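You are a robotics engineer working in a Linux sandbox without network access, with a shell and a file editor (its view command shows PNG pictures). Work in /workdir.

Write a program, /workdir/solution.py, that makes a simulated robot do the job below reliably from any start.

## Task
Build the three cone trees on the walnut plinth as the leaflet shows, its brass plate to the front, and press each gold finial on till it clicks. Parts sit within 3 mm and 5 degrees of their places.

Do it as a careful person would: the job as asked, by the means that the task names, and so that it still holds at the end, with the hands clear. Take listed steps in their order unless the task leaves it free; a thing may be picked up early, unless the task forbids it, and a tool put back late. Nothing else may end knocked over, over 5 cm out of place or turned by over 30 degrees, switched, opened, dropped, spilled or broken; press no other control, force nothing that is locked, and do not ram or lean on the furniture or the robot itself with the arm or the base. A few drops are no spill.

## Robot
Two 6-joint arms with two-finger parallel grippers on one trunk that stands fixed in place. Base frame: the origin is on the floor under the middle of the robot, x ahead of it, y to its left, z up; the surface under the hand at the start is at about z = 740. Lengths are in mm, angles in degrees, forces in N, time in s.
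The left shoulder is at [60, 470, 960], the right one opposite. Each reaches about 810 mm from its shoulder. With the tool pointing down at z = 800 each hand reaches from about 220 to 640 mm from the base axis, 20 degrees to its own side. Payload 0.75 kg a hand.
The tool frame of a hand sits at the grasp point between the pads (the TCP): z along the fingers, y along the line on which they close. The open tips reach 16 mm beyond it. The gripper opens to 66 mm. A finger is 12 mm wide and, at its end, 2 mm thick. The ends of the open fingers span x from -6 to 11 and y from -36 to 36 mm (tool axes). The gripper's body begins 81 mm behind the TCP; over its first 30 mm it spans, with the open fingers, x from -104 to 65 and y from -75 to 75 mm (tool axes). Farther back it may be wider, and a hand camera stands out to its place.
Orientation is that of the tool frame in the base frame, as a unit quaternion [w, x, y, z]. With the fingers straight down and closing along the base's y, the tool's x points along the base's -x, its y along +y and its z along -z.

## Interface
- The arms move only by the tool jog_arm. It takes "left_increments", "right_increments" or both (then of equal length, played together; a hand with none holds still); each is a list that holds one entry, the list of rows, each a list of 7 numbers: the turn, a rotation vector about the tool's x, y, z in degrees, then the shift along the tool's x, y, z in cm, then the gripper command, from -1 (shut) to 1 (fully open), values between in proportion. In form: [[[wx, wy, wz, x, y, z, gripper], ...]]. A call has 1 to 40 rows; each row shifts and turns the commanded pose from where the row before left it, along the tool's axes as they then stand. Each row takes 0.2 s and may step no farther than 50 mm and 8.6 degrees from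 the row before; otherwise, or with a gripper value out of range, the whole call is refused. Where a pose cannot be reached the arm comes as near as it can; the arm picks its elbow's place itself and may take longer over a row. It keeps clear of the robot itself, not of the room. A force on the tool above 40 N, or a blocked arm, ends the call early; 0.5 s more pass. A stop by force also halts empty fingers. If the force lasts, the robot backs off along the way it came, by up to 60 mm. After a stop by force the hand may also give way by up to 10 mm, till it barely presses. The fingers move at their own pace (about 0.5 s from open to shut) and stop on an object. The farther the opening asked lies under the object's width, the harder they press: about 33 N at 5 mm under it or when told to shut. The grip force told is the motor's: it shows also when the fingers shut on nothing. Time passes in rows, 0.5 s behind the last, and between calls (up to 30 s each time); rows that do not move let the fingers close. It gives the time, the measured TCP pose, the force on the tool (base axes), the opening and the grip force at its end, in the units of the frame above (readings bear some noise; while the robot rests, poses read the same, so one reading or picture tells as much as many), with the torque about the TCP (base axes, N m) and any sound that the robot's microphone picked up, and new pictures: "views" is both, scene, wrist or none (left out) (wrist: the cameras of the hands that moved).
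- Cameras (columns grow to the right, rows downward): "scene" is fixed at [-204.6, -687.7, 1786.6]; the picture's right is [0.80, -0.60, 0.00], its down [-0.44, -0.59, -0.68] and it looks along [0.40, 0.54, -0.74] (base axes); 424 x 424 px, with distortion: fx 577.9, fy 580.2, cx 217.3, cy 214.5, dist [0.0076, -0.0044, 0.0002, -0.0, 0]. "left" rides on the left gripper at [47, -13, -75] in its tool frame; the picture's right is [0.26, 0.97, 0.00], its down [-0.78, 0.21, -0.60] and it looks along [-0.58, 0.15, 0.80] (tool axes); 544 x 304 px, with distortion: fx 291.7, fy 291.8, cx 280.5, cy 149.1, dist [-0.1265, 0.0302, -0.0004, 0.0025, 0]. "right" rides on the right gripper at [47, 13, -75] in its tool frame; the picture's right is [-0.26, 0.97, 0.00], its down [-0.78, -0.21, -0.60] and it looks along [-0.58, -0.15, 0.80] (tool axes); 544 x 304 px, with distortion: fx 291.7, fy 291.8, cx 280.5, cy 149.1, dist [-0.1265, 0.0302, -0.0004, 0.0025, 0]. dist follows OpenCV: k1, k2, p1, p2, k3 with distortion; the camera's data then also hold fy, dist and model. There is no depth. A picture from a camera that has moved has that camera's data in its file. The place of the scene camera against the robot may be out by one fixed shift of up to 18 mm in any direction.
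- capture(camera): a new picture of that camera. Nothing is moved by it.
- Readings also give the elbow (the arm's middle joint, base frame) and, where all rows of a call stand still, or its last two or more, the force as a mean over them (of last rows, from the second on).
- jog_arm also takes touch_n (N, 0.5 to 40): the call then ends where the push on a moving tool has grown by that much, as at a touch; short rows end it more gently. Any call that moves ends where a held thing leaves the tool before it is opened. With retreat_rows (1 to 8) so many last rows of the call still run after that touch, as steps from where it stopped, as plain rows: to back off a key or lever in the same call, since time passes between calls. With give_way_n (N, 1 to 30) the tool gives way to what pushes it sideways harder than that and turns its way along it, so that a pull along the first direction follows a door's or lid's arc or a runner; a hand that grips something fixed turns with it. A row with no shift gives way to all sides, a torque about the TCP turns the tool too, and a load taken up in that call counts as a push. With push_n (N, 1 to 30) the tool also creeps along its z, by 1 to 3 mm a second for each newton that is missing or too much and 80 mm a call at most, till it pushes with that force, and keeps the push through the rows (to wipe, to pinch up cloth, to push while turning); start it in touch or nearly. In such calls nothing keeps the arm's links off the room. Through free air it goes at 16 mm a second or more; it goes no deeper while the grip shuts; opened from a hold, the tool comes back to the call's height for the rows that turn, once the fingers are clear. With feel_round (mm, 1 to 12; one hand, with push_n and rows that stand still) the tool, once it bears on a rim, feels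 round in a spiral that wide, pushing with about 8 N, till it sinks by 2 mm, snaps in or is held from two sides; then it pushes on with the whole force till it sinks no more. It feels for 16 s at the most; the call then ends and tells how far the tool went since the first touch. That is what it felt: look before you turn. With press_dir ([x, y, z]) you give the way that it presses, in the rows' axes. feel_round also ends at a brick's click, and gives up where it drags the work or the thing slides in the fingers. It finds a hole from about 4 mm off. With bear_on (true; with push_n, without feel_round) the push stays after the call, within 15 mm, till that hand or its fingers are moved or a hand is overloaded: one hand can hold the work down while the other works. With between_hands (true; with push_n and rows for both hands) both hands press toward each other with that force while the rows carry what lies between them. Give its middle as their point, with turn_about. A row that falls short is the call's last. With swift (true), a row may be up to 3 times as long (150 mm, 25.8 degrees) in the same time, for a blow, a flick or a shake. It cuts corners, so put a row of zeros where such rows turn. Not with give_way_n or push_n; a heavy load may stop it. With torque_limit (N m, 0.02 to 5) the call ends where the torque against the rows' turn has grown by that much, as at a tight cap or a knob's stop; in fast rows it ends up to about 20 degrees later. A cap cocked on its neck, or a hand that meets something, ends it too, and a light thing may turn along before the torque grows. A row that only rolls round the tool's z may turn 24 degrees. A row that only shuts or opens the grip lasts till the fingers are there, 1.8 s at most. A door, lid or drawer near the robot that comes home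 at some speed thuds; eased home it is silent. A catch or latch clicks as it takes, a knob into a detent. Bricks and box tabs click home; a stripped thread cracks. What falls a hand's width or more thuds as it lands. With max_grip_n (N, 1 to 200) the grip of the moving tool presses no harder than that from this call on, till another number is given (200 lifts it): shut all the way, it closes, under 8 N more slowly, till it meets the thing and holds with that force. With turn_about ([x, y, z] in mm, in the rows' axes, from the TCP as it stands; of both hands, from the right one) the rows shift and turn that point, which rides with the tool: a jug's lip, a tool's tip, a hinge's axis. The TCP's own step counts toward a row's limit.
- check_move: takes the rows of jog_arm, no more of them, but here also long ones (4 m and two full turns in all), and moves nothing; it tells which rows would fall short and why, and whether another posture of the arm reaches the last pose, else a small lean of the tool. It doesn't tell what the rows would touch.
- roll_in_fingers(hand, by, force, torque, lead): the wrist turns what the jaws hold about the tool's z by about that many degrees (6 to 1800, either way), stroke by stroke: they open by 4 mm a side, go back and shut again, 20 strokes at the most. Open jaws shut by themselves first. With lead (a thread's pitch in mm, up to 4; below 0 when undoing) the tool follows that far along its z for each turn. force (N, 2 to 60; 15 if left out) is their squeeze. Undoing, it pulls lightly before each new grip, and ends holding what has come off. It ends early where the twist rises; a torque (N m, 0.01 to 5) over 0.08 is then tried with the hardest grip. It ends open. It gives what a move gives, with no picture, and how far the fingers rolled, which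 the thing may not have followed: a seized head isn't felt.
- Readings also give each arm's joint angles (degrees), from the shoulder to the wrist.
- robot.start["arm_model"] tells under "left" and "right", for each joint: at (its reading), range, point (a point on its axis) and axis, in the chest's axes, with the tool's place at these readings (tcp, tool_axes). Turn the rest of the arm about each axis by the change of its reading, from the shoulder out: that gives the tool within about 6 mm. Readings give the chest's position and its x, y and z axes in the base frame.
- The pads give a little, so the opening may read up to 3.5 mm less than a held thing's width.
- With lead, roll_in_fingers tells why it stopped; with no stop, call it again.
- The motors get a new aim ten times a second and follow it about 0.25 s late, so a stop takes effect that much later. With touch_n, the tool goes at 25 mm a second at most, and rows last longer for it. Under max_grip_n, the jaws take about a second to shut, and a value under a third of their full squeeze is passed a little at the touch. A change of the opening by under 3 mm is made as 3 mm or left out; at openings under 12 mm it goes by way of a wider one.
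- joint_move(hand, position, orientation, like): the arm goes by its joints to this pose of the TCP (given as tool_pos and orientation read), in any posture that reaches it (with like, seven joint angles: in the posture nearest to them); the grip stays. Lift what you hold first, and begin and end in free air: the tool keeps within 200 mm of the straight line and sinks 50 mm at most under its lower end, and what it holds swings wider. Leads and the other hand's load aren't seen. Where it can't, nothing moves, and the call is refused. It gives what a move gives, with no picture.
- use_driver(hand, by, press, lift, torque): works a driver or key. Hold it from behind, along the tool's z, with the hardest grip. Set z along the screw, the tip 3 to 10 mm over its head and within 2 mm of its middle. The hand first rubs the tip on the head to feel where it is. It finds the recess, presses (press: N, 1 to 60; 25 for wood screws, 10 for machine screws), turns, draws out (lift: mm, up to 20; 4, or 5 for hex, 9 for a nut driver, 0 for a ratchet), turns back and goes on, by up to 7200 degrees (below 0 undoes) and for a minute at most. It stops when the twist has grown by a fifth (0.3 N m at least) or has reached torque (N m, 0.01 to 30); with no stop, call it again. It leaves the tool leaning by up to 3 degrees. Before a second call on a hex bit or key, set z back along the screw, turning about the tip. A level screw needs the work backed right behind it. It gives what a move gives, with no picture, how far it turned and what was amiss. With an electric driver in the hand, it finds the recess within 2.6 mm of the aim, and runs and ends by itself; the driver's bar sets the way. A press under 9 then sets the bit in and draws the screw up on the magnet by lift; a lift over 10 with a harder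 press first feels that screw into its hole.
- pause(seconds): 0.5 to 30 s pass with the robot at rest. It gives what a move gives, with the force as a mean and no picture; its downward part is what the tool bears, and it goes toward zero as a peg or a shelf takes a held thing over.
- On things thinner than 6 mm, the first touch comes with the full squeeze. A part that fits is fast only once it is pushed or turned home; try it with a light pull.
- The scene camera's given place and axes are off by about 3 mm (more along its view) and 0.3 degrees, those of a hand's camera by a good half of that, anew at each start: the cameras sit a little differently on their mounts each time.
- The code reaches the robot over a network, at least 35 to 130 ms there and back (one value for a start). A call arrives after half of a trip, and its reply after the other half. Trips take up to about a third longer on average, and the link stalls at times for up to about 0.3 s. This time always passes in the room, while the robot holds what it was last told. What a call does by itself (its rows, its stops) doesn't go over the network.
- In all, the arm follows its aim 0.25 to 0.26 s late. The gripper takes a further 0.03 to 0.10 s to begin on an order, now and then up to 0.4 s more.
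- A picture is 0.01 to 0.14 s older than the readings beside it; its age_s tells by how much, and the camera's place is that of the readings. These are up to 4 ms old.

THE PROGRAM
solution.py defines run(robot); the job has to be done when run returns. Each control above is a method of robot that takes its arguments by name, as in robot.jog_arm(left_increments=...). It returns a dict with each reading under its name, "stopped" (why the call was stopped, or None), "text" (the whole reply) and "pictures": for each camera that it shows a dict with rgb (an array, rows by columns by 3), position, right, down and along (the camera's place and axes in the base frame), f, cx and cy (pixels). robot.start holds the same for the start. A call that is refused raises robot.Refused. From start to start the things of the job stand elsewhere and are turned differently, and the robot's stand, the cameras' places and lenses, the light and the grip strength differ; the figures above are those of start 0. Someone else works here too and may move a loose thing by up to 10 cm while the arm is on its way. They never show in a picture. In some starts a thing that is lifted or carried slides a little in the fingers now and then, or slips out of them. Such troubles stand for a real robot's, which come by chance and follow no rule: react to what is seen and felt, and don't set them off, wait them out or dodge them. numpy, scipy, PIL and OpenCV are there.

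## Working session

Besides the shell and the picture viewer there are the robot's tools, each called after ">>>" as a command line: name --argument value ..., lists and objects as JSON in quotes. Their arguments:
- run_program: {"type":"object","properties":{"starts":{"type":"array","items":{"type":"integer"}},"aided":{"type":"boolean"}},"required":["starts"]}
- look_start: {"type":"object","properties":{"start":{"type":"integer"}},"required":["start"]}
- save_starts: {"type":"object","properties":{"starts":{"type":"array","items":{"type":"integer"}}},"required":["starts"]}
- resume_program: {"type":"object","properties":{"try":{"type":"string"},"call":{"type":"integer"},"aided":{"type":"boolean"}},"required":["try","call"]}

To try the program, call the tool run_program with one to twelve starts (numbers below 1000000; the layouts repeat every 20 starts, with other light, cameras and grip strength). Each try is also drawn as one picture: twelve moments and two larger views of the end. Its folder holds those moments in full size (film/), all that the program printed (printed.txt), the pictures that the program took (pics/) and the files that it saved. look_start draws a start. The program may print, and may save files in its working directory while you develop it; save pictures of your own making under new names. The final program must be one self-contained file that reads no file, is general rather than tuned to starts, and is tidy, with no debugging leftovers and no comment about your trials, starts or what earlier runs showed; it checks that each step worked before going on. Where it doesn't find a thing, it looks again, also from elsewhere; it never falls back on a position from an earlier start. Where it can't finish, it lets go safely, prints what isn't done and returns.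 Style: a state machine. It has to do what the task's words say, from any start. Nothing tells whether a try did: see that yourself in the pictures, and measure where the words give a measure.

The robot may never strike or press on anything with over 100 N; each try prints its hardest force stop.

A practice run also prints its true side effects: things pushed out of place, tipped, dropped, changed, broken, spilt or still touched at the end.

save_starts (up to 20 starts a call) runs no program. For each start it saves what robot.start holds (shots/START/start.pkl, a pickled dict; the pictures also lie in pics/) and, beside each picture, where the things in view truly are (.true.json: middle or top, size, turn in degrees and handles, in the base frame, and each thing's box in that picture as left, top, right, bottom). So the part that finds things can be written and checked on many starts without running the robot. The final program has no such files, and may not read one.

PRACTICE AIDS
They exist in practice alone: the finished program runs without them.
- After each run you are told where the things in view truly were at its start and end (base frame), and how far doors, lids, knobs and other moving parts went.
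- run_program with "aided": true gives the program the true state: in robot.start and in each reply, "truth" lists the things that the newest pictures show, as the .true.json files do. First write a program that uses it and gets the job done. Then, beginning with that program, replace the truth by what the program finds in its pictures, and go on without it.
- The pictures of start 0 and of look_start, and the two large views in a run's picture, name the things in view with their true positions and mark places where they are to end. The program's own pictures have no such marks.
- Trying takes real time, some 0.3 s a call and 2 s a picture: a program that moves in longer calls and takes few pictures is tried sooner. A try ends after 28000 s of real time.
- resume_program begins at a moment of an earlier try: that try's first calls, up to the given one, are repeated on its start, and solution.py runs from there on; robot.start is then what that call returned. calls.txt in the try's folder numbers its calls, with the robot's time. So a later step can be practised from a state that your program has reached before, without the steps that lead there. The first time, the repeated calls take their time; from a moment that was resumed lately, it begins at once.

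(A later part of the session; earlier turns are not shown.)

```bash
cd /workdir; cat src/37_parts.py src/40_fit.py src/42_holes.py src/44_calibrate.py
```

```text
# ----------------------------------------------------------------------------- the parts

TENON_LENGTH = 11.2


def rod_shape(length):
    shoulder = length - TENON_LENGTH
    return Shape([(0, 0), (3.7, 0), (4.95, 1.3), (4.95, shoulder - 0.9), (4.05, shoulder), (2.95, shoulder),
                  (2.95, length - 1.2), (1.7, length), (0, length)], smooth=(1, 2, 4, 6))


def disc_shape(radius):
    return Shape([(5.5, 0), (radius, 0), (radius, 3.2), (radius - 6.5, 3.2), (radius - 6.5, 8), (11, 8), (11, 20),
                  (5.5, 20)])


def cone_shape(radius, height):
    return Shape([(radius - 2, 0), (radius, 0), (8.4, height + 0.9), (6.5, height + 0.9)])


SPOOL = Shape([(5.5, 0.8), (16.8, 0), (16.8, 3.1), (15, 4.8), (15, 29.8), (16.8, 31.5), (16.8, 34.6), (5.5, 33.7)])
COLLAR = Shape([(21.2, 3.2), (22, 3.2), (25.3, 7), (22, 17), (18, 19)], ragged=(2, 3))
FINIAL = Shape([(3.2, 0), (7.6, 0), (9.9, 3), (11.25, 6.5), (11.5, 10.5), (11.3, 14.5), (9.6, 18.3), (5, 23.1), (0, 30.6)],
               smooth=range(1, 8))
HOLE = Shape([(0, 0), (5.4, 0), (0, 0.01)])
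TENON = Shape([(0, 0), (2.95, 0), (2.95, 10), (1.7, TENON_LENGTH), (0, TENON_LENGTH)], smooth=(2,))
ROD_TOP = rod_shape(60)
PLINTH_FACE = Oblong(89.3, 319.2)
BALL = 11.0
BALL_SHAPE = Shape([(11.3 * np.sin(a), BALL - BALL * np.cos(a)) for a in np.linspace(0, np.pi, 9)], smooth=range(9))


@dataclasses.dataclass(eq=False)
class Kind:
    """What a part looks like, how it is held and how high above the plinth its foot belongs."""

    name: str
    role: str
    shape: Shape
    rings: tuple
    seat: float
    grip: float
    depth: float
    width: float
    opening: float
    force: float
    taper: float = 0.0

    def lying(self, spot, azimuth):
        """The pose of such a part on its side, with its middle over a spot on the floor."""
        axis = unit(heading(azimuth) - self.taper * UP)
        foot = spot - self.shape.height / 2 * axis * [1, 1, 0]
        return Pose(foot + self.shape.radius / np.hypot(1, self.taper) * UP, axis)


def rod(name, length):
    return Kind(name, "rod", rod_shape(length), (), -22.0, max(44, length - 132), 7, 9.9, 32, 200)


def disc(name, radius):
    return Kind(name, "disc", disc_shape(radius), ((radius, 3), (11, 20), (5.3, 20)), 34.0, 19.5, 9, 22, 42, 200)


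def cone(name, radius, height):
    rings = ((radius, 3), (8.5, height), (6.5, height))
    return Kind(name, "cone", cone_shape(radius, height), rings, 37.2, height - 22, 8, 31.5, 52, 19, 0.235)


def collar(cone_height):
    return Kind("collar", "collar", COLLAR, ((19, 20), (25, 3)), cone_height - 21.3, 12, 9, 50.5, 66, 25)


def finial(cone_height):
    return Kind("finial", "finial", FINIAL, ((11.8, 11),), cone_height + 39.0, 12, 10, 22.5, 44, 200)


SPOOL_KIND = Kind("spool", "spool", SPOOL, ((17, 34), (5.3, 34)), 0.0, 32, 8, 34, 54, 200)
# The leaflet: its steps in order, each with the trees from the robot's right to its left.
LEAFLET = [
    [rod("short rod", 151.5), rod("long rod", 191.5), rod("medium rod", 171.5)],
    [SPOOL_KIND] * 3,
    [disc("small disc", 29), disc("large disc", 39), disc("medium disc", 34)],
    [cone("brocade cone", 27.5, 80), cone("paisley cone", 37.5, 120), cone("striped cone", 32.5, 100)],
    [collar(80), collar(120), collar(100)],
    [finial(80), finial(120), finial(100)],
]


class Part:
    def __init__(self, kind, pose):
        self.kind, self.pose = kind, pose

    def stands(self):
        return self.pose.axis[2] > 0.7

    def middle(self):
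        return self.pose.at(self.kind.shape.height / 2)

    def top(self):
        return self.pose.at(self.kind.shape.height)

    def surface(self):
        return self.kind.shape.surface() @ frame_of(self.pose.axis).T + self.pose.foot

    def bounds(self):
        ends = np.array([self.pose.foot, self.top()])
        girth = self.kind.shape.radius * np.sqrt(np.maximum(1 - self.pose.axis ** 2, 0))
        return ends.min(0) - girth, ends.max(0) + girth

    def distance(self, points):
        offsets = points - self.pose.foot
        height = offsets @ self.pose.axis
        radius = np.sqrt(np.maximum((offsets ** 2).sum(-1) - height ** 2, 0))
        return self.kind.shape.distance(radius, height)


class Block:
    """A box that the hands keep away from."""

    def __init__(self, middle, size, rot=np.eye(3)):
        self.middle, self.half, self.rot = np.array(middle, float), np.array(size) / 2, rot

    def bounds(self):
        reach = np.abs(self.rot) @ self.half
        return self.middle - reach, self.middle + reach

    def beyond(self, points):
        """How far points lie outside each pair of faces."""
        return np.abs((points - self.middle) @ self.rot) - self.half

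    def distance(self, points):
        return np.linalg.norm(np.maximum(self.beyond(points), 0), axis=-1)


# ----------------------------------------------------------------------------- fitting edges

class Pose:
    """Where a turned part is: the middle of its foot, and its axis."""

    def __init__(self, foot, axis=UP):
        self.foot = np.array(foot, float)
        self.axis = unit(np.array(axis, float))

    def at(self, height):
        return self.foot + height * self.axis

    def moved(self, rot, pos):
        return Pose(rot @ self.foot + pos, rot @ self.axis)

    def within(self, rot, pos):
        return Pose((self.foot - pos) @ rot, self.axis @ rot)

    def stepped(self, step, pivot):
        """Shifted by step[:3] and turned by step[3:] (degrees) about the point at that height."""
        axis = turn(step[3:]) @ self.axis
        return Pose(self.at(pivot) + step[:3] - pivot * axis, axis)


class Trace:
    """The picture's edges across the curves of a model."""

    def __init__(self, view, points, tangents, pivot, axis, window):
        uv = view.project(points)
        along = unit(view.project(points + 0.05 * tangents) - uv)
        across = along[:, ::-1] * [1, -1]
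        shift = np.stack([((view.project(points + 0.05 * e) - uv) * across).sum(1) for e in np.eye(3)], 1) / 0.05
        self.jacobian = np.hstack([shift, np.radians(np.cross(points - pivot, shift))])
        self.swelling = (unit(np.cross(axis, np.cross(points - pivot, axis))) * shift).sum(1, keepdims=True)
        self.offsets = np.arange(-np.ceil(window), np.ceil(window) + 0.1, 0.5)
        reach = np.arange(-np.ceil(window) - 1, np.ceil(window) + 1.1, 0.5)
        line = uv[:, None] + reach[:, None] * across[:, None]
        before, on, after = (sample(view.light, line + k * along[:, None]) for k in (-1.0, 0.0, 1.0))
        mean = (before + on + after) / 3
        slope = np.linalg.norm(mean[:, 2:] - mean[:, :-2], axis=-1)
        aslant = np.linalg.norm(after - before, axis=-1)[:, 1:-1] / 2
        contrast = np.maximum(slope - 1.3 * aslant, 0)[:, 1:-1] / sample(view.level, line[:, 2:-2])
        self.strength = contrast ** 2 / (contrast ** 2 + 0.15 ** 2)
        low, mid, high = slope[:, :-2], slope[:, 1:-1], slope[:, 2:]
        self.peaks = np.where((mid >= low) & (mid > high), self.strength, 0.0)
        self.peak_at = self.offsets + np.clip(0.25 * (high - low) / np.maximum(2 * mid - low - high, 1e-6), -0.3, 0.3)

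    def scores(self, steps):
        """Summed edge strength for each trial step of the model."""
        index = np.rint((steps @ self.jacobian.T - self.offsets[0]) * 2).astype(int)
        padded = np.pad(self.strength, ((0, 0), (1, 1)))
        return padded[np.arange(len(padded)), np.clip(index + 1, 0, padded.shape[1] - 1)].sum(1)

    def pulls(self, step, sigma):
        """For each point the likeliest edge's offset, and its weight."""
        likely = self.peaks * np.exp(-0.5 * ((self.peak_at - (self.jacobian @ step[:6])[:, None]) / sigma) ** 2)
        rows, best = np.arange(len(likely)), likely.argmax(1)
        return self.peak_at[rows, best], likely[rows, best]


def visible_edges(view, shape, pose, spacing_px=2.5):
    """The shape's edge points and tangents in the room that the view should show."""
    frame = frame_of(pose.axis)
    distance = np.linalg.norm(pose.at(shape.height / 2) - view.eye)
    points, tangents = shape.edges((view.eye - pose.foot) @ frame, spacing_px * distance / view.focal[0])
    points, tangents = points @ frame.T + pose.foot, tangents @ frame.T
    keep = view.sees(points)
    return points[keep], tangents[keep]


def traces_of(shape, pose, views, pivot, spread):
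    """A trace for each view that shows the shape, as wide as the spread calls for."""
    traces = []
    for view in views:
        middle = pose.at(shape.height / 2)
        scale = view.focal[0] / np.linalg.norm(middle - view.eye)
        if view.inside(view.project(middle), -scale * max(shape.radius, shape.height / 2)):
            points, tangents = visible_edges(view, shape, pose)
            play = spread[:3].max() + np.radians(spread[3:].max()) * max(shape.radius, shape.height - pivot, pivot)
            if len(points) >= 8:
                traces.append(Trace(view, points, tangents, pose.at(pivot), pose.axis, min(3 + 2.5 * play * scale, 80)))
    return traces


def fit_pose(shape, guess, views, spread, pivot=0.0):
    """Lays a shape on the pictures' edges. Gives its pose and the share of its edges found.

    spread is how far the guess may be off: three shifts, and three turns about the point at
    the pivot's height. Edges may all show a little outside or inside the shape."""
    spread = np.array(spread, float) + 1e-3
    traces = traces_of(shape, guess, views, pivot, spread)
    count = sum(len(trace.jacobian) for trace in traces)
    if count < 20:
        return guess, 0.0
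    noise = np.random.default_rng(0).normal(size=(1200, 6)) * spread
    best = np.zeros((1, 6))
    for width in (1.2, 0.4, 0.15, 0.06):
        steps = np.vstack([best, np.resize(best, noise.shape) + width * noise])
        scores = sum(trace.scores(steps) for trace in traces) / count - 0.006 * ((steps / spread) ** 2).sum(1)
        best = steps[np.argsort(-scores)[:12]]
    total, firmness = best[0], np.append(spread, 0.15) ** -2
    for sigmas in ((2.0, 1.4, 1.0), (1.0, 0.8, 0.8)):
        traces = traces_of(shape, guess.stepped(total, pivot), views, pivot, np.zeros(6))
        if not traces:
            return guess, 0.0
        jacobian, step = np.vstack([np.hstack([trace.jacobian, trace.swelling]) for trace in traces]), np.zeros(7)
        for sigma in sigmas:
            offsets, weights = np.hstack([trace.pulls(step, sigma) for trace in traces])
            weighed = jacobian.T * weights
            step = np.linalg.solve(weighed @ jacobian + np.diag(firmness), weighed @ offsets - firmness * [*total, 0])
        total = total + step[:6]
    return guess.stepped(total, pivot), float(weights.mean())


# ----------------------------------------------------------------------------- holes

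RING = heading(np.arange(0, 360, 11.25))
HOLE_RADIUS = 5.4


def trace_hole(view, uv, area):
    """Fits a level circle's outline to a dark spot; gives its middle and its radius per mm of range."""
    spot = view.eye + view.rays(uv)[0]
    spokes = view.project(view.eye + 300 * (spot - view.eye) + RING) - uv
    gain = np.sqrt(area / np.pi / abs(np.linalg.det(spokes[[0, 8]])))
    steps = np.linspace(0.4, 1.6, 25)
    basis = np.column_stack([np.ones(len(RING)), RING[:, :2]])
    for _ in range(3):
        levels = sample(view.grey, uv + gain * steps[:, None] * spokes[:, None])
        rise = np.maximum(np.diff(levels, axis=1), 0) ** 3 + 1e-9
        edge = rise @ (steps[1:] + steps[:-1]) / 2 / rise.sum(1)
        fit = np.linalg.lstsq(basis, edge, rcond=None)[0]
        uv, gain = uv + gain * fit[1:] @ spokes[[0, 8]], gain * fit[0]
    dark, light = levels[:, :4].mean(), np.percentile(levels[:, 14:].max(1), 15)
    if np.std(edge - basis @ fit) > 0.085 or dark > 0.45 * light:
        return None
    return uv, gain / 300


def dark_holes(view):
    """Pixels and angular radii of the round, dark, upward holes in a picture."""
    around = cv2.morphologyEx(view.grey, cv2.MORPH_CLOSE, cv2.getStructuringElement(cv2.MORPH_ELLIPSE, (25, 25)))
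    holes = []
    for share in (0.15, 0.3, 0.45):
        _, _, stats, centres = cv2.connectedComponentsWithStats((view.grey < share * around - 0.001).astype(np.uint8), 4)
        for (_, _, width, height, area), uv in zip(stats, centres):
            if not (10 < area < 450 and area > 0.55 * width * height and max(width, height) < 2.2 * min(width, height)):
                continue
            if not view.inside(uv, max(width, height)) or view.rays(uv)[0, 2] > -0.5:
                continue
            if any(np.linalg.norm(uv - known) < 4 for known, _ in holes):
                continue
            hole = trace_hole(view, uv, area)
            if hole is not None:
                holes.append(hole)
    return holes


# ----------------------------------------------------------------------------- calibration

PLINTH_TOP = 774.0
HOLE_PITCH = 105.0
HOLE_LEVELS = np.array([766.0, PLINTH_TOP, 780.0, 826.0, 846.0, 866.0])


class Trouble(Exception):
    """A step did not work."""


class Calibration:
    """Finds the arms' errors from holes that show in several pictures (bundle adjustment)."""

    def __init__(self, views):
        self.views = views
        self.kins = list(dict.fromkeys(view.kin for view in views))
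        found = [(i, uv, size) for i, view in enumerate(views) for uv, size in dark_holes(view)]
        self.owner = np.array([i for i, _, _ in found], int)
        self.size = np.array([size for _, _, size in found])
        self.local = np.array([views[i].rays(uv)[0] @ views[i].rot for i, uv, _ in found]).reshape(-1, 3)
        self.arm = np.array([self.kins.index(views[i].kin) for i in self.owner], int)
        self.q = np.array([views[i].q for i in self.owner]).reshape(-1, 6)

    def sight_lines(self, cals):
        rots, eyes = np.zeros((len(self.q), 3, 3)), np.zeros((len(self.q), 3))
        for arm, (kin, cal) in enumerate(zip(self.kins, cals)):
            mine = self.arm == arm
            rots[mine], eyes[mine] = kin.camera(self.q[mine], cal)
        return rots, eyes, (rots @ self.local[..., None])[..., 0]

    def rough_wrist(self, arm):
        """Tries wrist errors on a grid and keeps those under which the most holes coincide."""
        kin, mine = self.kins[arm], self.arm == arm
        apart = self.owner[mine][:, None] != self.owner[mine]
        best = -1.0
        for wrist in itertools.product(np.arange(-9, 9.1, 1.5), np.arange(-6, 6.1, 1.5), np.arange(-9, 9.1, 3)):
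            cal = CAL_START.copy()
            cal[3:6] = wrist
            rots, eyes = kin.camera(self.q[mine], cal)
            rays = (rots @ self.local[mine][..., None])[..., 0]
            spots = eyes + rays * ((PLINTH_TOP - eyes[:, 2]) / rays[:, 2])[:, None]
            score = (np.exp(-((spots[:, None] - spots) ** 2).sum(-1) / (2 * 9.0 ** 2)) * apart).sum()
            if score > best:
                best, kin.cal = score, cal

    def gather(self, use, levels, within):
        """Groups sightings into holes: a list of (place, sighting numbers)."""
        _, eyes, rays = self.sight_lines([kin.cal for kin in self.kins])
        ranges = (np.array(levels)[:, None] - eyes[:, 2]) / rays[:, 2]
        places = (eyes + ranges[..., None] * rays)[:, use].reshape(-1, 3)
        towards = places[:, None] - eyes
        radius = np.linalg.norm(towards, axis=-1) * self.size
        miss = np.linalg.norm(np.cross(towards, rays), axis=-1)
        near = np.exp(-0.5 * (miss / within) ** 2) * (miss < 2 * within) * (np.abs(radius - HOLE_RADIUS) < 1.2) * use
        holes = []
        while len(places):
            best = near.sum(1).argmax()
            members = np.flatnonzero(near[best])
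            if len(members) < 3:
                break
            holes.append((places[best], members))
            near[:, members] = 0
        return holes

    def adjust(self, holes, firmness):
        """Fits the arms' errors and the holes' places; firmness is each height's spread."""
        members = np.concatenate([members for _, members in holes])
        which = np.repeat(np.arange(len(holes)), [len(members) for _, members in holes])
        guess = np.array([place for place, _ in holes])
        count = len(CAL_START) * len(self.kins)

        def misses(x):
            cals, places = x[:count].reshape(len(self.kins), -1), x[count:].reshape(-1, 3)
            rots, eyes, _ = self.sight_lines(cals)
            seen = unit(((places[which] - eyes[members])[:, None] @ rots[members])[:, 0])
            sights = (seen - self.local[members]).ravel() / 0.0008
            heights = (places[:, 2] - guess[:, 2]) / firmness
            doubtful = np.concatenate([sights, heights])
            return np.concatenate([np.sign(doubtful) * np.sqrt(4 * np.log1p(doubtful ** 2 / 4)),
                                   ((cals - CAL_START) / CAL_SPREAD).ravel()])

        start = np.concatenate([kin.cal for kin in self.kins] + [guess.ravel()])
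        x = least_squares(misses, start, x_scale="jac", max_nfev=40, ftol=1e-4).x
        for kin, cal in zip(self.kins, x[:count].reshape(len(self.kins), -1)):
            kin.cal = cal
        return [(place, members) for place, (_, members) in zip(x[count:].reshape(-1, 3), holes)]

    def solve(self):
        """Calibrates both arms; returns the holes' places, the plinth's three first."""
        rows, others = [], []
        for arm in range(len(self.kins)):
            self.rough_wrist(arm)
            for within in (8.0, 4.0):
                holes = self.gather(self.arm == arm, [PLINTH_TOP], within)
                if len(holes) < 3:
                    raise Trouble("too few holes were seen")
                holes = self.adjust(holes, 8.0)
            row = plinth_row([place for place, _ in holes])
            rows.append([holes[i] for i in row])
            others += [hole for i, hole in enumerate(holes) if i not in row]
        plinth = [(np.mean([place for place, _ in same], 0) * [1, 1, 0] + PLINTH_TOP * UP,
                   np.concatenate([members for _, members in same])) for same in zip(*rows)]
        self.adjust(plinth + others, np.array([0.1] * 3 + [20.0] * len(others)))
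        for within, firmness in ((1.5, 2.0), (0.7, 0.3)):
            holes = self.adjust(self.gather(self.arm >= 0, HOLE_LEVELS, within), firmness)
        for view in self.views:
            view.place()
        places = [place for place, _ in holes]
        row = plinth_row(places)
        return [places[i] for i in row] + [place for i, place in enumerate(places) if i not in row]


def plinth_row(places):
    """Numbers of the three holes that lie as the plinth's do, from right to left."""
    def misfit(row):
        a, b, c = (places[i] for i in row)
        return np.linalg.norm(a + c - 2 * b) + abs(np.linalg.norm(c - a) - 2 * HOLE_PITCH) / 2 + abs(c[2] - a[2])

    order = sorted((i for i, place in enumerate(places) if abs(place[2] - PLINTH_TOP) < 20), key=lambda i: places[i][1])
    row = min(itertools.combinations(order, 3), key=misfit, default=None)
    if row is None or misfit(row) > 10:
        raise Trouble("the plinth was not found")
    return list(row)
```

```bash
cd /workdir; cat src/46_find.py src/55_scene.py
```

```text
# ----------------------------------------------------------------------------- finding parts

class Plan:
    """Top-down maps of a patch of the table, put together from several pictures."""

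    CELL = 2.0

    def __init__(self, views, low, high):
        self.views = views
        xs, ys = (np.arange(a, b, self.CELL) for a, b in zip(low, high))
        self.grid = np.stack(np.meshgrid(xs, ys, [0.0], indexing="ij"), -1)[:, :, 0]
        self.levels = {}

    def level(self, height):
        """Mean edge directions, as doubled angles, on a level plane."""
        if height not in self.levels:
            coarse, size = self.grid[::4, ::4] + height * UP, self.grid.shape[1::-1]
            edges, weights = 0.0, 0.0
            cells = np.stack(np.meshgrid(np.arange(size[0]), np.arange(size[1])), -1).astype(np.float32) / 4
            for view in self.views:
                near = np.clip(400 / np.linalg.norm(coarse - view.eye, axis=-1), 0, 1.3) ** 3
                seen = cv2.erode((view.sees(coarse) * near).astype(np.float32), np.ones((3, 3)))
                weight = cv2.remap(seen, cells, None, cv2.INTER_LINEAR)[..., None]
                uv = cv2.remap(view.project(coarse).astype(np.float32), cells, None, cv2.INTER_LINEAR)
                light = cv2.remap(view.light, uv, None, cv2.INTER_LINEAR)
                dx, dy = (cv2.Sobel(light, -1, i, 1 - i, scale=0.125) for i in (0, 1))
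                xx, yy, xy = ((a * b).sum(2) for a, b in ((dx, dx), (dy, dy), (dx, dy)))
                floor = (0.12 * cv2.remap(view.level, uv, None, cv2.INTER_LINEAR)) ** 2 + 1e-9
                edges = edges + weight * np.dstack([xx - yy, 2 * xy]) / (xx + yy + floor)[..., None]
                weights = weights + weight
            self.levels[height] = edges / (weights + 0.5)
        return self.levels[height]

    def match(self, corners, height):
        """How well a closed, level outline about each cell lies on edges."""
        reach = int(np.abs(corners).max() / self.CELL) + 4
        kernel, total = np.zeros((2 * reach + 1, 2 * reach + 1, 2)), 0.0
        for a, b in zip(corners, np.roll(corners, -1, 0)):
            length, twice = np.linalg.norm(b - a), 2 * np.arctan2(*(b - a)[1::-1])
            count = int(2 * length) + 1
            cells = np.rint((a + np.outer((np.arange(count) + 0.5) / count, b - a)) / self.CELL).astype(int) + reach
            np.add.at(kernel, (cells[:, 0], cells[:, 1]), -length / count * np.array([np.cos(twice), np.sin(twice)]))
            total += length
        kernel, edges = cv2.GaussianBlur(kernel, (0, 0), 0.5) / total, self.level(height)
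        return sum(cv2.filter2D(edges[..., k], -1, kernel[..., k], borderType=cv2.BORDER_CONSTANT) for k in (0, 1))

    def best_turn(self, corners, height, angles):
        """For each cell the best match of an outline turned by one of the angles, and that angle."""
        best, turns = -np.inf, 0.0
        for angle in angles:
            scores = self.match(corners @ about(2, angle).T, height)
            best, turns = np.maximum(best, scores), np.where(scores > best, angle, turns)
        return best, turns

    def peaks(self, scores, count, apart=10.0):
        size = 2 * int(apart / self.CELL) + 1
        tops = scores >= cv2.dilate(scores, np.ones((size, size)))
        order = np.argsort(-scores[tops])[:count]
        return [tuple(cell) for cell in np.argwhere(tops)[order]]


def rectangle(depth, width):
    return np.array([[-1, -1, 0], [1, -1, 0], [1, 1, 0], [-1, 1, 0]]) * [depth / 2, width / 2, 0]


TABLE_TOP = 738.0
BOARD_TOP = 746.0
STANDING = (2.0, 2.0, 0.3, 0.3, 0.3, 0.0)
TILTED = (2.5, 2.5, 2.0, 3.5, 3.5, 0.0)
LYING = (1.5, 1.5, 0.5, 1.0, 1.0, 6.0)
TABLE_AREA = (180.0, -640.0), (780.0, 640.0)
LEAST_MATCH = {"spool": 0.42, "disc": 0.42, "cone": 0.4, "collar": 0.3, "finial": 0.3}
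LEAST_SUPPORT = {"rod": 0.28, "spool": 0.38, "disc": 0.38, "cone": 0.4, "collar": 0.3, "finial": 0.38}


def nearest_views(views, point, count=6):
    return sorted((view for view in views if view.sees(point)), key=lambda view: np.linalg.norm(view.eye - point))[:count]


def gold(view, points, middle):
    """How golden (0 to 1) points look: gold has far less blue than what lies round the middle."""
    light = sample(view.light, view.project(np.vstack([middle + 26 * RING, points])))
    blue = light[:, 2] / (light.sum(1) + 0.003)
    return np.clip(1 - blue[len(RING):] / np.median(blue[:len(RING)]), 0, 1)


def finial_pose(standing, views):
    """A finial stands, unless its gold spike shows beside the ball."""
    ball = standing.at(BALL)
    axes = heading(np.arange(0, 360, 7.5))
    golden, counts = 0.0, 0.5
    for view in views:
        spikes = ball + 14.5 * axes
        clear = view.sees(spikes) & (np.linalg.norm(np.cross(spikes - ball, unit(ball - view.eye)), axis=1) > 12.8)
        golden, counts = golden + clear * gold(view, spikes, ball), counts + clear
    if np.max(golden / counts) < 0.35:
        return standing
    axis = unit(np.maximum(golden / counts - 0.25, 0) ** 2 @ axes)
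    return Pose(ball - BALL * axis, axis)


def fit_finial(standing, views, spread):
    """The pose of a finial whose ball is about where a standing one's would be, and its support."""
    standing, _ = fit_pose(BALL_SHAPE, standing, views, spread)
    if not views or np.mean([gold(view, standing.at(BALL) + 6 * RING, standing.at(BALL)) for view in views]) < 0.5:
        return standing, 0.0
    guess = finial_pose(standing, views)
    return fit_pose(FINIAL, guess, views, STANDING if guess.axis[2] > 0.5 else LYING, BALL)


def resting_pose(kind, spot, views, board):
    """The way that a part rests with its top over a spot, and how well the pictures bear it out."""
    shape, spot = kind.shape, spot * [1, 1, 0]
    local = (spot - board.middle) @ board.rot
    beyond = np.abs(local[:2]) - board.half[:2]
    outward = board.rot[:, beyond.argmax()] * np.sign(local[beyond.argmax()])
    views = nearest_views(views, spot + (BOARD_TOP + shape.height / 2) * UP)
    if kind.role == "finial":
        return fit_finial(Pose(spot + (BOARD_TOP if beyond.max() < 0 else TABLE_TOP) * UP), views, STANDING)
    fits = []
    if beyond.max() < 3:
        fits.append(fit_pose(shape, Pose(spot + BOARD_TOP * UP), views, STANDING))
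    if beyond.max() > shape.radius - 3:
        fits.append(fit_pose(shape, Pose(spot + TABLE_TOP * UP), views, STANDING))
    if 0 < beyond.max() < shape.radius + 12:
        axis = unit(UP + outward * 8 / (1.4 * shape.radius + 5))
        guess = Pose(spot + (BOARD_TOP - 2.5) * UP - shape.height * axis * [1, 1, 0], axis)
        fits.append(fit_pose(shape, guess, views, TILTED, shape.height))
    return max(fits, key=lambda fit: fit[1])


def ring_match(plan, kind, floor):
    return np.mean([plan.match(radius * RING, floor + height) for radius, height in kind.rings], 0)


def find_upright(plan, kind, board, known, wanted):
    """Up to so many further parts of a kind that stand (finials may lie) clear of the known ones."""
    scores = ring_match(plan, kind, BOARD_TOP)
    found = []
    for cell in plan.peaks(scores, 14):
        spot = plan.grid[cell] + (BOARD_TOP + 10) * UP
        if len(found) == wanted or scores[cell] < LEAST_MATCH[kind.role]:
            break
        if any(thing.distance(spot) < min(kind.shape.radius - 6, 10) for thing in known + found):
            continue
        pose, support = resting_pose(kind, spot, plan.views, board)
        if support > LEAST_SUPPORT[kind.role]:
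            found.append(Part(kind, pose))
    return found


def overlaps(part, things):
    return (gaps(part.surface(), things) < 1).mean() > 0.55 or gaps(part.middle(), things) < 1


def fallen_guesses(plan, kind):
    """Poses, upright or lying and at any level up to the plinth's, with their outlines' matches; the best first."""
    shape, guesses = kind.shape, []
    side = np.array([[z - shape.height / 2, r, 0] for r, z in shape.outline])
    angles = np.arange(0, 360 if kind.taper else 180, 600 / shape.height)
    if kind.role == "rod":
        angles = angles[np.abs(angles % 90 - 45) < 41]  # The edges of board and table look like rods.
    for floor in (BOARD_TOP - 3, BOARD_TOP + 12, PLINTH_TOP):
        if kind.rings:
            scores = ring_match(plan, kind, floor)
            guesses += [(scores[cell], Pose(plan.grid[cell] + floor * UP)) for cell in plan.peaks(scores, 30)]
        if kind.role in ("rod", "spool", "cone"):
            level = kind.lying(floor * UP, 0).at(shape.height / 2)[2]
            scores, turns = plan.best_turn(np.vstack([side, side[::-1] * [1, -1, 1]]), level, angles)
            guesses += [(scores[cell], kind.lying(plan.grid[cell] + floor * UP, turns[cell]))
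                        for cell in plan.peaks(scores, 30, 20)]
    return sorted(guesses, key=lambda guess: -guess[0])


def find_fallen(plan, kind, known):
    """A part of that kind wherever it has come to rest, in a list of one or none."""
    shape, middle, is_rod, fits = kind.shape, kind.shape.height / 2, kind.role == "rod", []
    spread = np.append([3, 3, 5], np.array([1, 1, 0.5]) * min(9, 300 / middle))
    guesses = (guess for match, guess in fallen_guesses(plan, kind)
               if match > 0.52 * is_rod and not overlaps(Part(kind, guess), known))
    for guess in itertools.islice(guesses, 16):
        views = nearest_views(plan.views, guess.at(middle))
        if kind.role == "finial":
            fits.append(fit_finial(guess, views, (2, 2, 4, 0, 0, 0)))
            continue
        pose = fit_pose(shape, guess, views, spread, middle)[0]
        for pose in [pose] + [Pose(pose.at(shape.height), -pose.axis)] * is_rod:
            fits.append(fit_pose(shape, pose, views, spread / 2, middle))
    fits = sorted((fit for fit in fits if fit[1] > (0.3 if is_rod else 0.41)), key=lambda fit: -fit[1])
    return [part for part in (Part(kind, pose) for pose, _ in fits) if not overlaps(part, known)][:1]


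def find_board(plan):
    """The board under the parts, by the three edges that the robot's stand cannot hide."""
    scores, angles = plan.best_turn(rectangle(380, 900)[[0, 1, 2, 3, 2, 1]], BOARD_TOP, np.arange(-6, 6.1, 0.5))
    cell = plan.peaks(scores, 1)[0]
    return Block(plan.grid[cell] + (BOARD_TOP - 4) * UP, (380, 900, 8), about(2, angles[cell]))


def find_plinth(plan, last):
    """The plinth's holes, by the outline of its top; it is turned about as it was last seen."""
    was = np.degrees(np.arctan2(last.rot[1, 0], last.rot[0, 0]))
    scores, angles = plan.best_turn(rectangle(90, 320), PLINTH_TOP, was + np.arange(-30, 30.1, 0.75))
    cell = plan.peaks(scores, 1)[0]
    if scores[cell] < 0.3:
        raise Trouble("the plinth was not found")
    middle, across = PLINTH_FACE.height / 2, heading(angles[cell] + 90)
    guess = Pose(plan.grid[cell] + PLINTH_TOP * UP - middle * across, across)
    pose, _ = fit_pose(PLINTH_FACE, guess, plan.views, (1.2, 1.2, 0.2, 0, 0, 0.5), middle)
    return pose.at(middle) + np.outer([-1, 0, 1], HOLE_PITCH * pose.axis)


def find_rack(plan, plinth):
    """The rack in which the rods come."""
    scores, angles = plan.best_turn(rectangle(30, 200), BOARD_TOP + 25, np.arange(-20.0, 21))
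    scores[plinth.distance(plan.grid + PLINTH_TOP * UP) < 15] = 0
    cell = plan.peaks(scores, 1)[0]
    if scores[cell] < 0.4:
        raise Trouble("the rack was not found")
    return Block(plan.grid[cell] + (BOARD_TOP + 12.5) * UP, (32, 202, 25), about(2, angles[cell]))


def find_rods(plan, rack, kinds):
    """Those of the rods that stand in the rack."""
    fits = []
    for offset in (-70, 0, 70):
        guess = Pose(rack.middle + offset * rack.rot[:, 1] - 12.5 * UP)
        views = nearest_views(plan.views, guess.at(135), 8)
        fits.append([fit_pose(kind.shape, guess, views, (2, 2, 0.2, 0.7, 0.7, 0)) for kind in kinds])
    orders = itertools.permutations(range(3), len(kinds))
    order = max(orders, key=lambda slots: sum(fits[s][i][1] for i, s in enumerate(slots)))
    return [Part(kinds[i], fits[s][i][0]) for i, s in enumerate(order) if fits[s][i][1] > LEAST_SUPPORT["rod"]]


def find_leaflet(plan, rack):
    """The leaflet on its stand, which leans back behind the rack."""
    scores, angles = plan.best_turn(rectangle(0, 420), TABLE_TOP, np.arange(-25.0, 26))
    behind = plan.grid - rack.middle
    scores[(behind[..., 0] < 75) | (behind[..., 0] > 200) | (np.abs(behind[..., 1]) > 200)] = 0
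    cell = plan.peaks(scores, 1)[0]
    rot = about(2, angles[cell]) @ about(1, 22)
    return Block(plan.grid[cell] + TABLE_TOP * UP + rot @ [48, 0, 160], (100, 520, 360), rot)


# ----------------------------------------------------------------------------- the work place

ROBOT_BODY = [Block((0, 0, 810), (352, 1400, 50)), Block((60, 470, 900), (130, 130, 220)),
              Block((60, -470, 900), (130, 130, 220))]


# How far the rod's tip stands out of a cone that is right down, and how high other parts may sit.
PROTRUSION = 12.5
MOST_HEIGHT = {"rod": 4.0, "spool": 4.0, "disc": 4.0, "cone": 1.6, "collar": 6.0, "finial": 8.0}


def measured(shape, guess, views, spread):
    """The pose of a shape that has to be there, pivoted at its top."""
    pose, support = fit_pose(shape, guess, views, spread, shape.height)
    if support < 0.3:
        raise Trouble("the tree was not seen")
    return pose


def tenon_in(cone, views):
    """The pose of the rod's tip that stands out of a cone, and how well the pictures bear it out."""
    guess = Pose(cone.top() + (PROTRUSION - TENON_LENGTH) * UP)
    return fit_pose(TENON, guess, views, (0.9, 0.9, 1.5, 0.5, 0.5, 0), TENON_LENGTH)


def collar_on(cone, views):
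    """The pose of a collar on a cone, by the step in whiteness at its upper rim; None if there is none."""
    heights = np.arange(-54.0, -8)
    points = cone.top() + (10.5 - cone.kind.taper * heights)[:, None, None] * RING + heights[:, None, None] * UP
    whites, counts = np.zeros(len(heights)), np.zeros(len(heights))
    for view in views:
        seen = view.sees(points) & (RING @ unit((view.eye - cone.top()) * [1, 1, 0]) > 0.5)
        whites += (sample(view.light, view.project(points)).min(-1) * seen).sum(1)
        counts += seen.sum(1)
    whites, counts = (np.convolve(sums, np.ones(10), "valid") for sums in (whites, counts))
    bands, enough = whites / np.maximum(counts, 1), counts > 30
    steps = (bands[:-10] - bands[10:]) * enough[:-10] * enough[10:]
    rim = steps.argmax()
    return Pose(cone.top() + (heights[rim + 10] - COLLAR.height) * UP) if steps[rim] > 0.6 * (bands[rim] + 0.01) else None


class Scene:
    """What is known of the table: the plinth with its trees, the loose parts and what else stands there."""

    def __init__(self, holes, plan):
        self.trees = [[], [], []]
        self.clicked = set()
        self.place_plinth(np.array(holes[:3]) * [1, 1, 0] + PLINTH_TOP * UP)
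        self.take_stock(plan)

    def place_plinth(self, holes):
        self.holes, across = holes, unit(holes[2] - holes[0])
        self.plinth = Block(holes[1] - 14 * UP, (98, 328, 28), np.column_stack([np.cross(across, UP), across, UP]))
        for hole, parts in zip(holes, self.trees):
            for part in parts:
                part.pose = Pose(hole + part.kind.seat * UP)

    def see_trees(self, plan):
        """Measures the plinth afresh and, on finished trees, the parts that have play."""
        self.place_plinth(find_plinth(plan, self.plinth))
        for parts in [] if self.wanted() else self.trees:
            for part in parts[3], parts[5]:
                views = nearest_views(plan.views, part.pose.at(part.kind.grip), 8)
                part.pose = measured(part.kind.shape, part.pose, views, (2.2, 2.2, 0.5, 0.2, 0.2, 0))

    def askew(self, limit):
        """The parts, with their trees, that stand farther than that off their holes."""
        return [(tree, part) for tree, parts in enumerate(self.trees) for part in parts
                if np.linalg.norm((part.middle() - self.holes[tree])[:2]) > limit]

    def things(self):
        return [self.plinth, self.rack, self.leaflet] + self.loose + [part for tree in self.trees for part in tree]

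    def floor_at(self, points):
        """The height of the table, board or plinth under some points."""
        over_board, over_plinth = (block.beyond(points)[..., :2].max(-1) < 0 for block in (self.board, self.plinth))
        return np.where(over_plinth, PLINTH_TOP, np.where(over_board, BOARD_TOP, TABLE_TOP))

    def step(self):
        """The leaflet's step that is under way."""
        return min(len(parts) for parts in self.trees)

    def wanted(self):
        """The kinds that this step still calls for, by their trees."""
        step = self.step()
        return {tree: LEAFLET[step][tree] for tree, parts in enumerate(self.trees) if len(parts) == step < len(LEAFLET)}

    def missing(self, role, held=None):
        """The kinds of that role whose parts are not held, built in or known to lie somewhere."""
        kinds = [kind for step in LEAFLET for kind in step if kind.role == role]
        for part in self.things() + [held]:
            same = [kind for kind in kinds if isinstance(part, Part) and kind.name == part.kind.name]
            if same:
                kinds.remove(same[0])
        return kinds

    def take_stock(self, plan, held=None):
        """Finds the loose parts afresh."""
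        self.board = find_board(plan)
        self.rack = find_rack(plan, self.plinth)
        self.leaflet = find_leaflet(plan, self.rack)
        self.loose = []
        self.loose += find_rods(plan, self.rack, self.missing("rod", held))
        for role in ("cone", "spool", "disc", "collar", "finial"):
            kinds = self.missing(role, held)
            for name in dict.fromkeys(kind.name for kind in kinds):
                same = [kind for kind in kinds if kind.name == name]
                self.loose += find_upright(plan, same[0], self.board, self.things(), len(same))
        for role in ("cone", "rod", "spool", "disc", "collar", "finial"):
            for kind in self.missing(role, held):
                self.loose += find_fallen(plan, kind, self.things())

    def way_onto(self, tree):
        """The pose in which a tree's next part belongs, and where its foot meets the tree on the way down."""
        hole, parts = self.holes[tree], self.trees[tree]
        return Pose(hole + LEAFLET[len(parts)][tree].seat * UP), parts[0].top() if parts else hole

    def threaded_on(self, part):
        """The tree that a loose part hangs or stands on, or None."""
        offsets = part.pose.foot - self.holes
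        trees = np.flatnonzero(np.hypot(offsets[:, 0], offsets[:, 1]) < 12)
        return int(trees[0]) if len(trees) and part.stands() else None

    def see_top(self, tree, views):
        """Measures, in close views, where the next part meets a tree: its hole, or its rod's tip."""
        parts, spread = self.trees[tree], (2.5, 2.5, 0.8, 0.8, 0.8, 0)
        if not parts:
            self.holes[tree] = measured(HOLE, Pose(self.holes[tree]), views, spread[:3] + (0, 0, 0)).foot
            return
        rod = parts[0]
        if len(parts) > 3:
            cone = parts[3]
            cone.pose = measured(cone.kind.shape, cone.pose, views, spread)
            tenon, support = tenon_in(cone, views)
            top = tenon.at(TENON_LENGTH) if support > 0.3 else cone.top() + PROTRUSION * UP
        else:
            guess = Pose(rod.top() - ROD_TOP.height * rod.pose.axis, rod.pose.axis)
            top = measured(ROD_TOP, guess, views, spread).at(ROD_TOP.height)
        aside = (top - self.holes[tree]) * [1, 1, 0]
        self.holes[tree] += unit(aside) * max(np.linalg.norm(aside) - 4.5, 0)
        axis = unit(top - self.holes[tree] + 11 * UP)
        rod.pose = Pose(top - rod.kind.shape.height * axis, axis)

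    def places_on(self, tree, kind):
        """The poses in which a part may have come to rest on a tree: in its place, or caught on the rod's shoulder."""
        seat, entry = self.way_onto(tree)
        return [seat] + [Pose(entry - TENON_LENGTH * UP)] * (kind.role in ("spool", "disc"))

    def see_placed(self, tree, kind, views):
        """The part of that kind, if close views show it on a tree."""
        if kind.role == "collar":
            pose = collar_on(self.trees[tree][3], views)
            return pose and Part(kind, pose)
        spread, pivot = ((1, 1, 1, 1, 1, 0), 11) if kind.role == "rod" else ((2, 2, 2.5, 2, 2, 0), kind.grip)
        for guess in self.places_on(tree, kind):
            pose, support = fit_pose(kind.shape, guess, views, spread, pivot)
            if support > 0.33:
                return Part(kind, pose)
        return None

    def sits(self, tree, part, views):
        """Whether a part that was seen on a tree is right down and upright."""
        role = part.kind.role
        height = part.pose.foot[2] - self.way_onto(tree)[0].foot[2]
        if role == "cone":
            tenon, support = tenon_in(part, views)
            height = part.top()[2] + PROTRUSION - tenon.at(TENON_LENGTH)[2] if support > 0.35 else height - 2
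        return height < MOST_HEIGHT[role] and angle_between(part.pose.axis, UP) < (12 if role == "finial" else 6)


def gaps(points, things):
    """The distance of points from the nearest of some things, up to FAR."""
    flat = points.reshape(-1, 3)
    x, y, z = np.ascontiguousarray(flat.T)
    gap = np.full(len(flat), FAR)
    for thing in things:
        low, high = thing.bounds()
        near = np.flatnonzero((z < high[2] + FAR) & (y > low[1] - FAR) & (y < high[1] + FAR))
        near = near[(x[near] > low[0] - FAR) & (x[near] < high[0] + FAR)]
        if len(near):
            gap[near] = np.minimum(gap[near], thing.distance(flat[near]))
    return gap.reshape(points.shape[:-1])


def arm_blocks(kin, q):
    """Boxes round an arm's hand and forearm."""
    elbow, wrist, fore, _ = kin.chain(q)
    rot, pos = kin.pose(q)
    return [Block(pos + rot @ [-22, 0, -115], (180, 150, 264), rot), Block((elbow + wrist) / 2, (100, 100, 400), fore)]


class Space:
    """How much room one hand has among the things, at a given opening and with its load."""

    def __init__(self, kin, things, opening, load=None):
        self.kin, self.things = kin, things
        self.fingers, self.body = gripper_points(round(opening), kin.side)
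        if load is not None:
            self.fingers = np.vstack([self.fingers, load.surface()])

    def measure(self, q):
        """For each posture the least gap to any thing, and the lowest point of fingers and load."""
        rot, pos = self.kin.pose(q)
        elbow, wrist, _, _ = self.kin.chain(q)
        fingers, body = (points @ np.swapaxes(rot, 1, 2) + pos[:, None] for points in (self.fingers, self.body))
        forearm = wrist[:, None] + np.linspace(0, 0.8, 7)[:, None] * (elbow - wrist)[:, None]
        forearm = (forearm[:, :, None] + 45 * np.vstack([np.eye(3), -np.eye(3)])).reshape(len(q), -1, 3)
        gap = gaps(np.concatenate([fingers, body, forearm], 1), self.things).min(1)
        return np.minimum(gap, body[..., 2].min(1) - BOARD_TOP), fingers[..., 2].min(1)

    def room(self, q):
        gap, lowest = self.measure(q)
        return np.minimum(gap, lowest - BOARD_TOP)

    def along(self, rots, places, floor=BOARD_TOP + 1):
        """For ways of tool poses (way, pose), the joint angles and each way's least gap; -1 if barred."""
        q = self.kin.joints(rots, places)
        fine = ((q > JOINT_LOW + 3) & (q < JOINT_HIGH - 3)).all((1, 2))
        least = np.full(len(q), -1.0)
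        if fine.any():
            gap, lowest = (v.reshape(-1, q.shape[1]).min(1) for v in self.measure(q[fine].reshape(-1, 6)))
            least[fine] = np.where(lowest > floor, gap, -1)
        return q, least

    def route(self, start, goal, margin):
        """Corners of a free way in joint space, or None."""
        ends = np.array([start, goal])
        rots, places = self.kin.pose(ends)
        slack = np.minimum(self.room(ends), margin) - 1.5
        nodes = [ends, self.high_postures()]
        for rot, pos in zip(rots, places):
            inward = unit((self.kin.shoulder - pos) * [1, 1, 0])
            shifts = [up * UP + back * way for up in (0, 50, 110, 190, 270) for way in (-rot[:, 2], inward)
                      for back in (0, 60, 140)]
            nodes.append(self.kin.joints(rot, pos + np.unique(shifts, axis=0)))
        nodes = np.vstack(nodes)
        nodes = np.vstack([ends, nodes[2:][~np.isnan(nodes[2:]).any(1)]])

        def free(q):
            reach = np.linalg.norm(self.kin.pose(q)[1][:, None] - places, axis=-1)
            return self.room(q) >= np.minimum((slack + 0.1 * reach).min(1), margin)

        nodes = nodes[free(nodes) | (np.arange(len(nodes)) < 2)]
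        cost = np.linalg.norm((nodes[:, None] - nodes) * JOINT_LEVERS, axis=-1) + 25
        checked = set()
        for _ in range(250):
            before = dijkstra(cost, indices=1, return_predecessors=True)[1]
            if before[0] < 0:
                return None
            path = [0]
            while path[-1] != 1:
                path.append(before[path[-1]])
            for a, b in zip(path, path[1:]):
                if (a, b) not in checked:
                    t = np.linspace(0, 1, int(cost[a, b] / 12) + 2)[1:-1, None]
                    if not free(nodes[a] + t * (nodes[b] - nodes[a])).all():
                        cost[a, b] = cost[b, a] = 0
                        break
                    checked.add((a, b))
            else:
                return nodes[path[1:]]
        return None

    def high_postures(self):
        azimuth, lean, x, y, z = np.random.default_rng(0).uniform(
            (-30, -10, 230, -480, 1000), (100, 50, 500, 60, 1150), (90, 5)).T
        side = self.kin.side
        return self.kin.joints(attitude(side * azimuth, lean), np.column_stack([x, side * y, z]))
```

```bash
cd /workdir; cat src/60_plan.py; cat dev/final.py
```

```text
# ----------------------------------------------------------------------------- choosing postures

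AZIMUTHS = np.arange(-180, 180, 6.0)
LEANS = (35, 25, 45, 55, 70, 90, 18, 10)
STAND_OFF = 65.0
DESCENT = 6.0
HOVER = 17.0
LIFT = 45.0
PAD_MIDDLE = 3.0
# A finial is pressed with the palm, whose slot takes its spike, while the fingers stand open round the tree.
PALM = np.array([-1.2, 0.0, -68.7])
SPIKE = 17.0
PRESS_STAND_OFF = 88.0


def way_cost(q, gap, least=2.5):
    """Prefers room, and postures away from full stretch and from the joints' limits."""
    q = np.nan_to_num(q)
    excess = [(60 - q[..., 2]) / 22, (32 - q[..., 4]) / 9, (q[..., 4] - 105) / 9, np.abs(q[..., 3]) / 45,
              (np.abs(q[..., 5]) - 60) / 50]
    strain = sum(np.maximum(term, 0) ** 2 for term in excess).max(1)
    return np.where(gap >= least, strain + (np.maximum(12 - gap, 0) / 4) ** 2, np.inf)


def grip_pose(scene, part, rot):
    """Where the tool stands when it grips a part with that rotation, and by how much the floor holds it up."""
    kind = part.kind
    place = part.pose.at(kind.grip) - rot @ [PAD_MIDDLE, 0, kind.depth]
    halves = np.outer([-1, 1], [kind.width / 2, kind.opening / 2 + 2]).ravel()
    tips = box((-1, 8), halves, (16.5,)) @ np.swapaxes(rot, -1, -2) + place[..., None, :]
    raised = np.maximum((scene.floor_at(tips) - 1.5 - tips[..., 2]).max(-1), 0)
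    return place + raised[..., None] * UP, raised


def press_pose(finial, rot):
    return finial.pose.at(SPIKE) - rot @ PALM


def planned_load(kind, lean):
    """A part as it would sit in the fingers, in the tool's axes."""
    axis = UP @ attitude(0, lean)
    return Part(kind, Pose([PAD_MIDDLE, 0, kind.depth] - kind.grip * axis, axis))


def best_pick(kin, things, scene, part, lean):
    """The cost of the best way to pick a part up, with the tool's rotation and the fingers' opening."""
    kind = part.kind
    rots = frame_of(part.pose.axis) @ attitude(AZIMUTHS, lean)
    places, raised = grip_pose(scene, part, rots)
    ups, backs = np.array([0, 1, 0.6, 0])[:, None] * DESCENT, np.array([0, 0, 0.4, 1])[:, None] * STAND_OFF
    ways = places[:, None] + ups * UP - backs * rots[:, None, :, 2]
    others = [thing for thing in things if thing is not part]
    if not part.stands() and part.bounds()[0][2] > PLINTH_TOP - 8:
        others = [thing for thing in others if thing is not scene.plinth]
    floor = TABLE_TOP - 3
    lifts = places[:, None] + np.array([[0, 0, 20], [0, 0, LIFT]])
    lifting = Space(kin, others, kind.width).along(rots[:, None], lifts, floor)[1]
    picks = []
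    for opening, penalty in ((kind.opening, 0.0), (kind.width + 11, 2.5)):
        q, gap = Space(kin, others, opening).along(rots[:, None], ways, floor)
        own = Space(kin, [part], opening).along(rots[:, None], ways, floor)[1]
        gap = np.where((own > 1.5) & (raised < 6.5), np.minimum(gap, lifting), -1)
        cost = way_cost(q, gap) + (raised / 2.5) ** 2 + penalty
        picks.append((cost.min(), rots[cost.argmin()], opening))
    return min(picks, key=lambda pick: pick[0])


def best_seating(kin, things, load, seat, entry, least=5.5):
    """The cost of the best way to lower a load from entry into a pose, and the tool's rotation."""
    forward = unit(np.cross([0, 1, 0], load.pose.axis))
    upright = np.array([forward, np.cross(load.pose.axis, forward), load.pose.axis])
    rots = frame_of(seat.axis) @ about(2, AZIMUTHS) @ upright
    places = np.linspace(entry + HOVER * UP, seat.foot + 2 * UP, 5) - (rots @ load.pose.foot)[:, None]
    retreat = places[:, -1:] - np.array([[0.4], [1]]) * STAND_OFF * rots[:, None, :, 2]
    ways = np.concatenate([places, retreat], 1)
    cost = way_cost(*Space(kin, things, load.kind.opening).along(rots[:, None], ways, BOARD_TOP - 1), least)
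    return cost.min(), rots[cost.argmin()]


def best_press(kin, things, finial):
    """The cost of the best way to press a finial home, and the tool's rotation."""
    azimuths, leans = (grid.ravel() for grid in np.meshgrid(AZIMUTHS, (0, 5, 10, 15, 20, 25, 32)))
    rots = attitude(azimuths, leans)
    ways = press_pose(finial, rots)[:, None] - np.array([[0], [0.4], [1]]) * PRESS_STAND_OFF * rots[:, None, :, 2]
    others = [thing for thing in things if thing is not finial]
    q, gap = Space(kin, others, FULL_OPENING).along(rots[:, None], ways)
    # The arm is softest sideways, and the slot steadies the rod better if it doesn't run that way.
    sideways = np.maximum(55 - np.abs(np.nan_to_num(q[:, 0, 5])), 0)
    cost = way_cost(q, gap) + (leans / 14) ** 2 + (sideways / 35) ** 2
    return cost.min(), rots[cost.argmin()]


def vantages(space, eye, marks, near, ignoring, rng):
    """Up to two postures, close to a given one, from which the camera sees the marks from different sides.

    eye is the camera's view in the tool's axes."""
    swing, lean, reach, u, v = rng.uniform((-65, 0, 100, 0.12, 0.15), (65, 42, 210, 0.88, 0.85), (1200, 5)).T
    across = space.kin.pose(near)[0][:, 1]
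    rots = attitude(np.degrees(np.arctan2(-across[0], across[1])) + swing, lean)
    spots = eye.eye + reach[:, None] * eye.rays(np.column_stack([u, v]) * eye.size)
    places = marks[0] - (rots @ spots[..., None])[..., 0]
    seen = eye.sees((marks - places[:, None]) @ rots, 8).mean(1)
    keep = np.flatnonzero(seen > 0.5)
    q, gap = space.along(rots[keep, None], places[keep, None])
    keep, q, gap = keep[gap > 14], q[gap > 14], gap[gap > 14]
    if not len(keep):
        return []
    eyes = places[keep] + rots[keep] @ eye.eye
    lines = marks + np.linspace(0.05, 0.8, 16)[:, None, None, None] * (eyes[:, None] - marks)
    hidden = (gaps(lines, [thing for thing in space.things if thing not in ignoring]) < 1).any(0).mean(1)
    effort = np.linalg.norm((q[:, 0] - near) * JOINT_LEVERS, axis=1)
    cost = 12 * (1 - seen[keep] + hidden) + 0.5 * way_cost(q, gap - 10) + reach[keep] / 100 + effort / 300
    bearings = unit(eyes - marks[0])
    first = cost.argmin()
    apart = np.degrees(np.arccos(np.clip(bearings @ bearings[first], -1, 1)))
    second = (cost + (np.maximum(40 - apart, 0) / 16) ** 2).argmin()
    return [q[i, 0] for i in dict.fromkeys((second, first))]
# last true places of the built parts, against the spool of their tree
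exec(open('/workdir/dev/rp.py').read())
for d in sorted(sum((glob.glob(f'/workdir/runs/{a}*') for a in sys.argv[1:]),[])):
    run=d.split('/')[-1]; T=tape(run); S=state(run)['scene']; last={}
    for n,x in enumerate(T[1:],1):
        if x[0]!='capture': continue
        for t in x[2].get('truth') or []:
            c=np.array(t['centre'],float); dd=np.linalg.norm((S.holes-c)[:,:2],axis=1); role=next((r for r in 'rod spool disc cone collar finial'.split() if r in t['name']),None)
            if dd.min()<20 and role and 'rack' not in t['name']: last[dd.argmin(),role]=(c,t['tilt'],n)
    print(run,len(T))
    for k in range(3):
        if (k,'spool') in last:
            b=last[k,'spool'][0]
            print('  ',k,' '.join(f"{r[:3]}({last[k,r][0][0]-b[0]:.0f},{last[k,r][0][1]-b[1]:.0f},{last[k,r][0][2]:.0f})t{last[k,r][1]}@{last[k,r][2]}" for r in 'rod spool disc cone collar finial'.split() if (k,r) in last))
```

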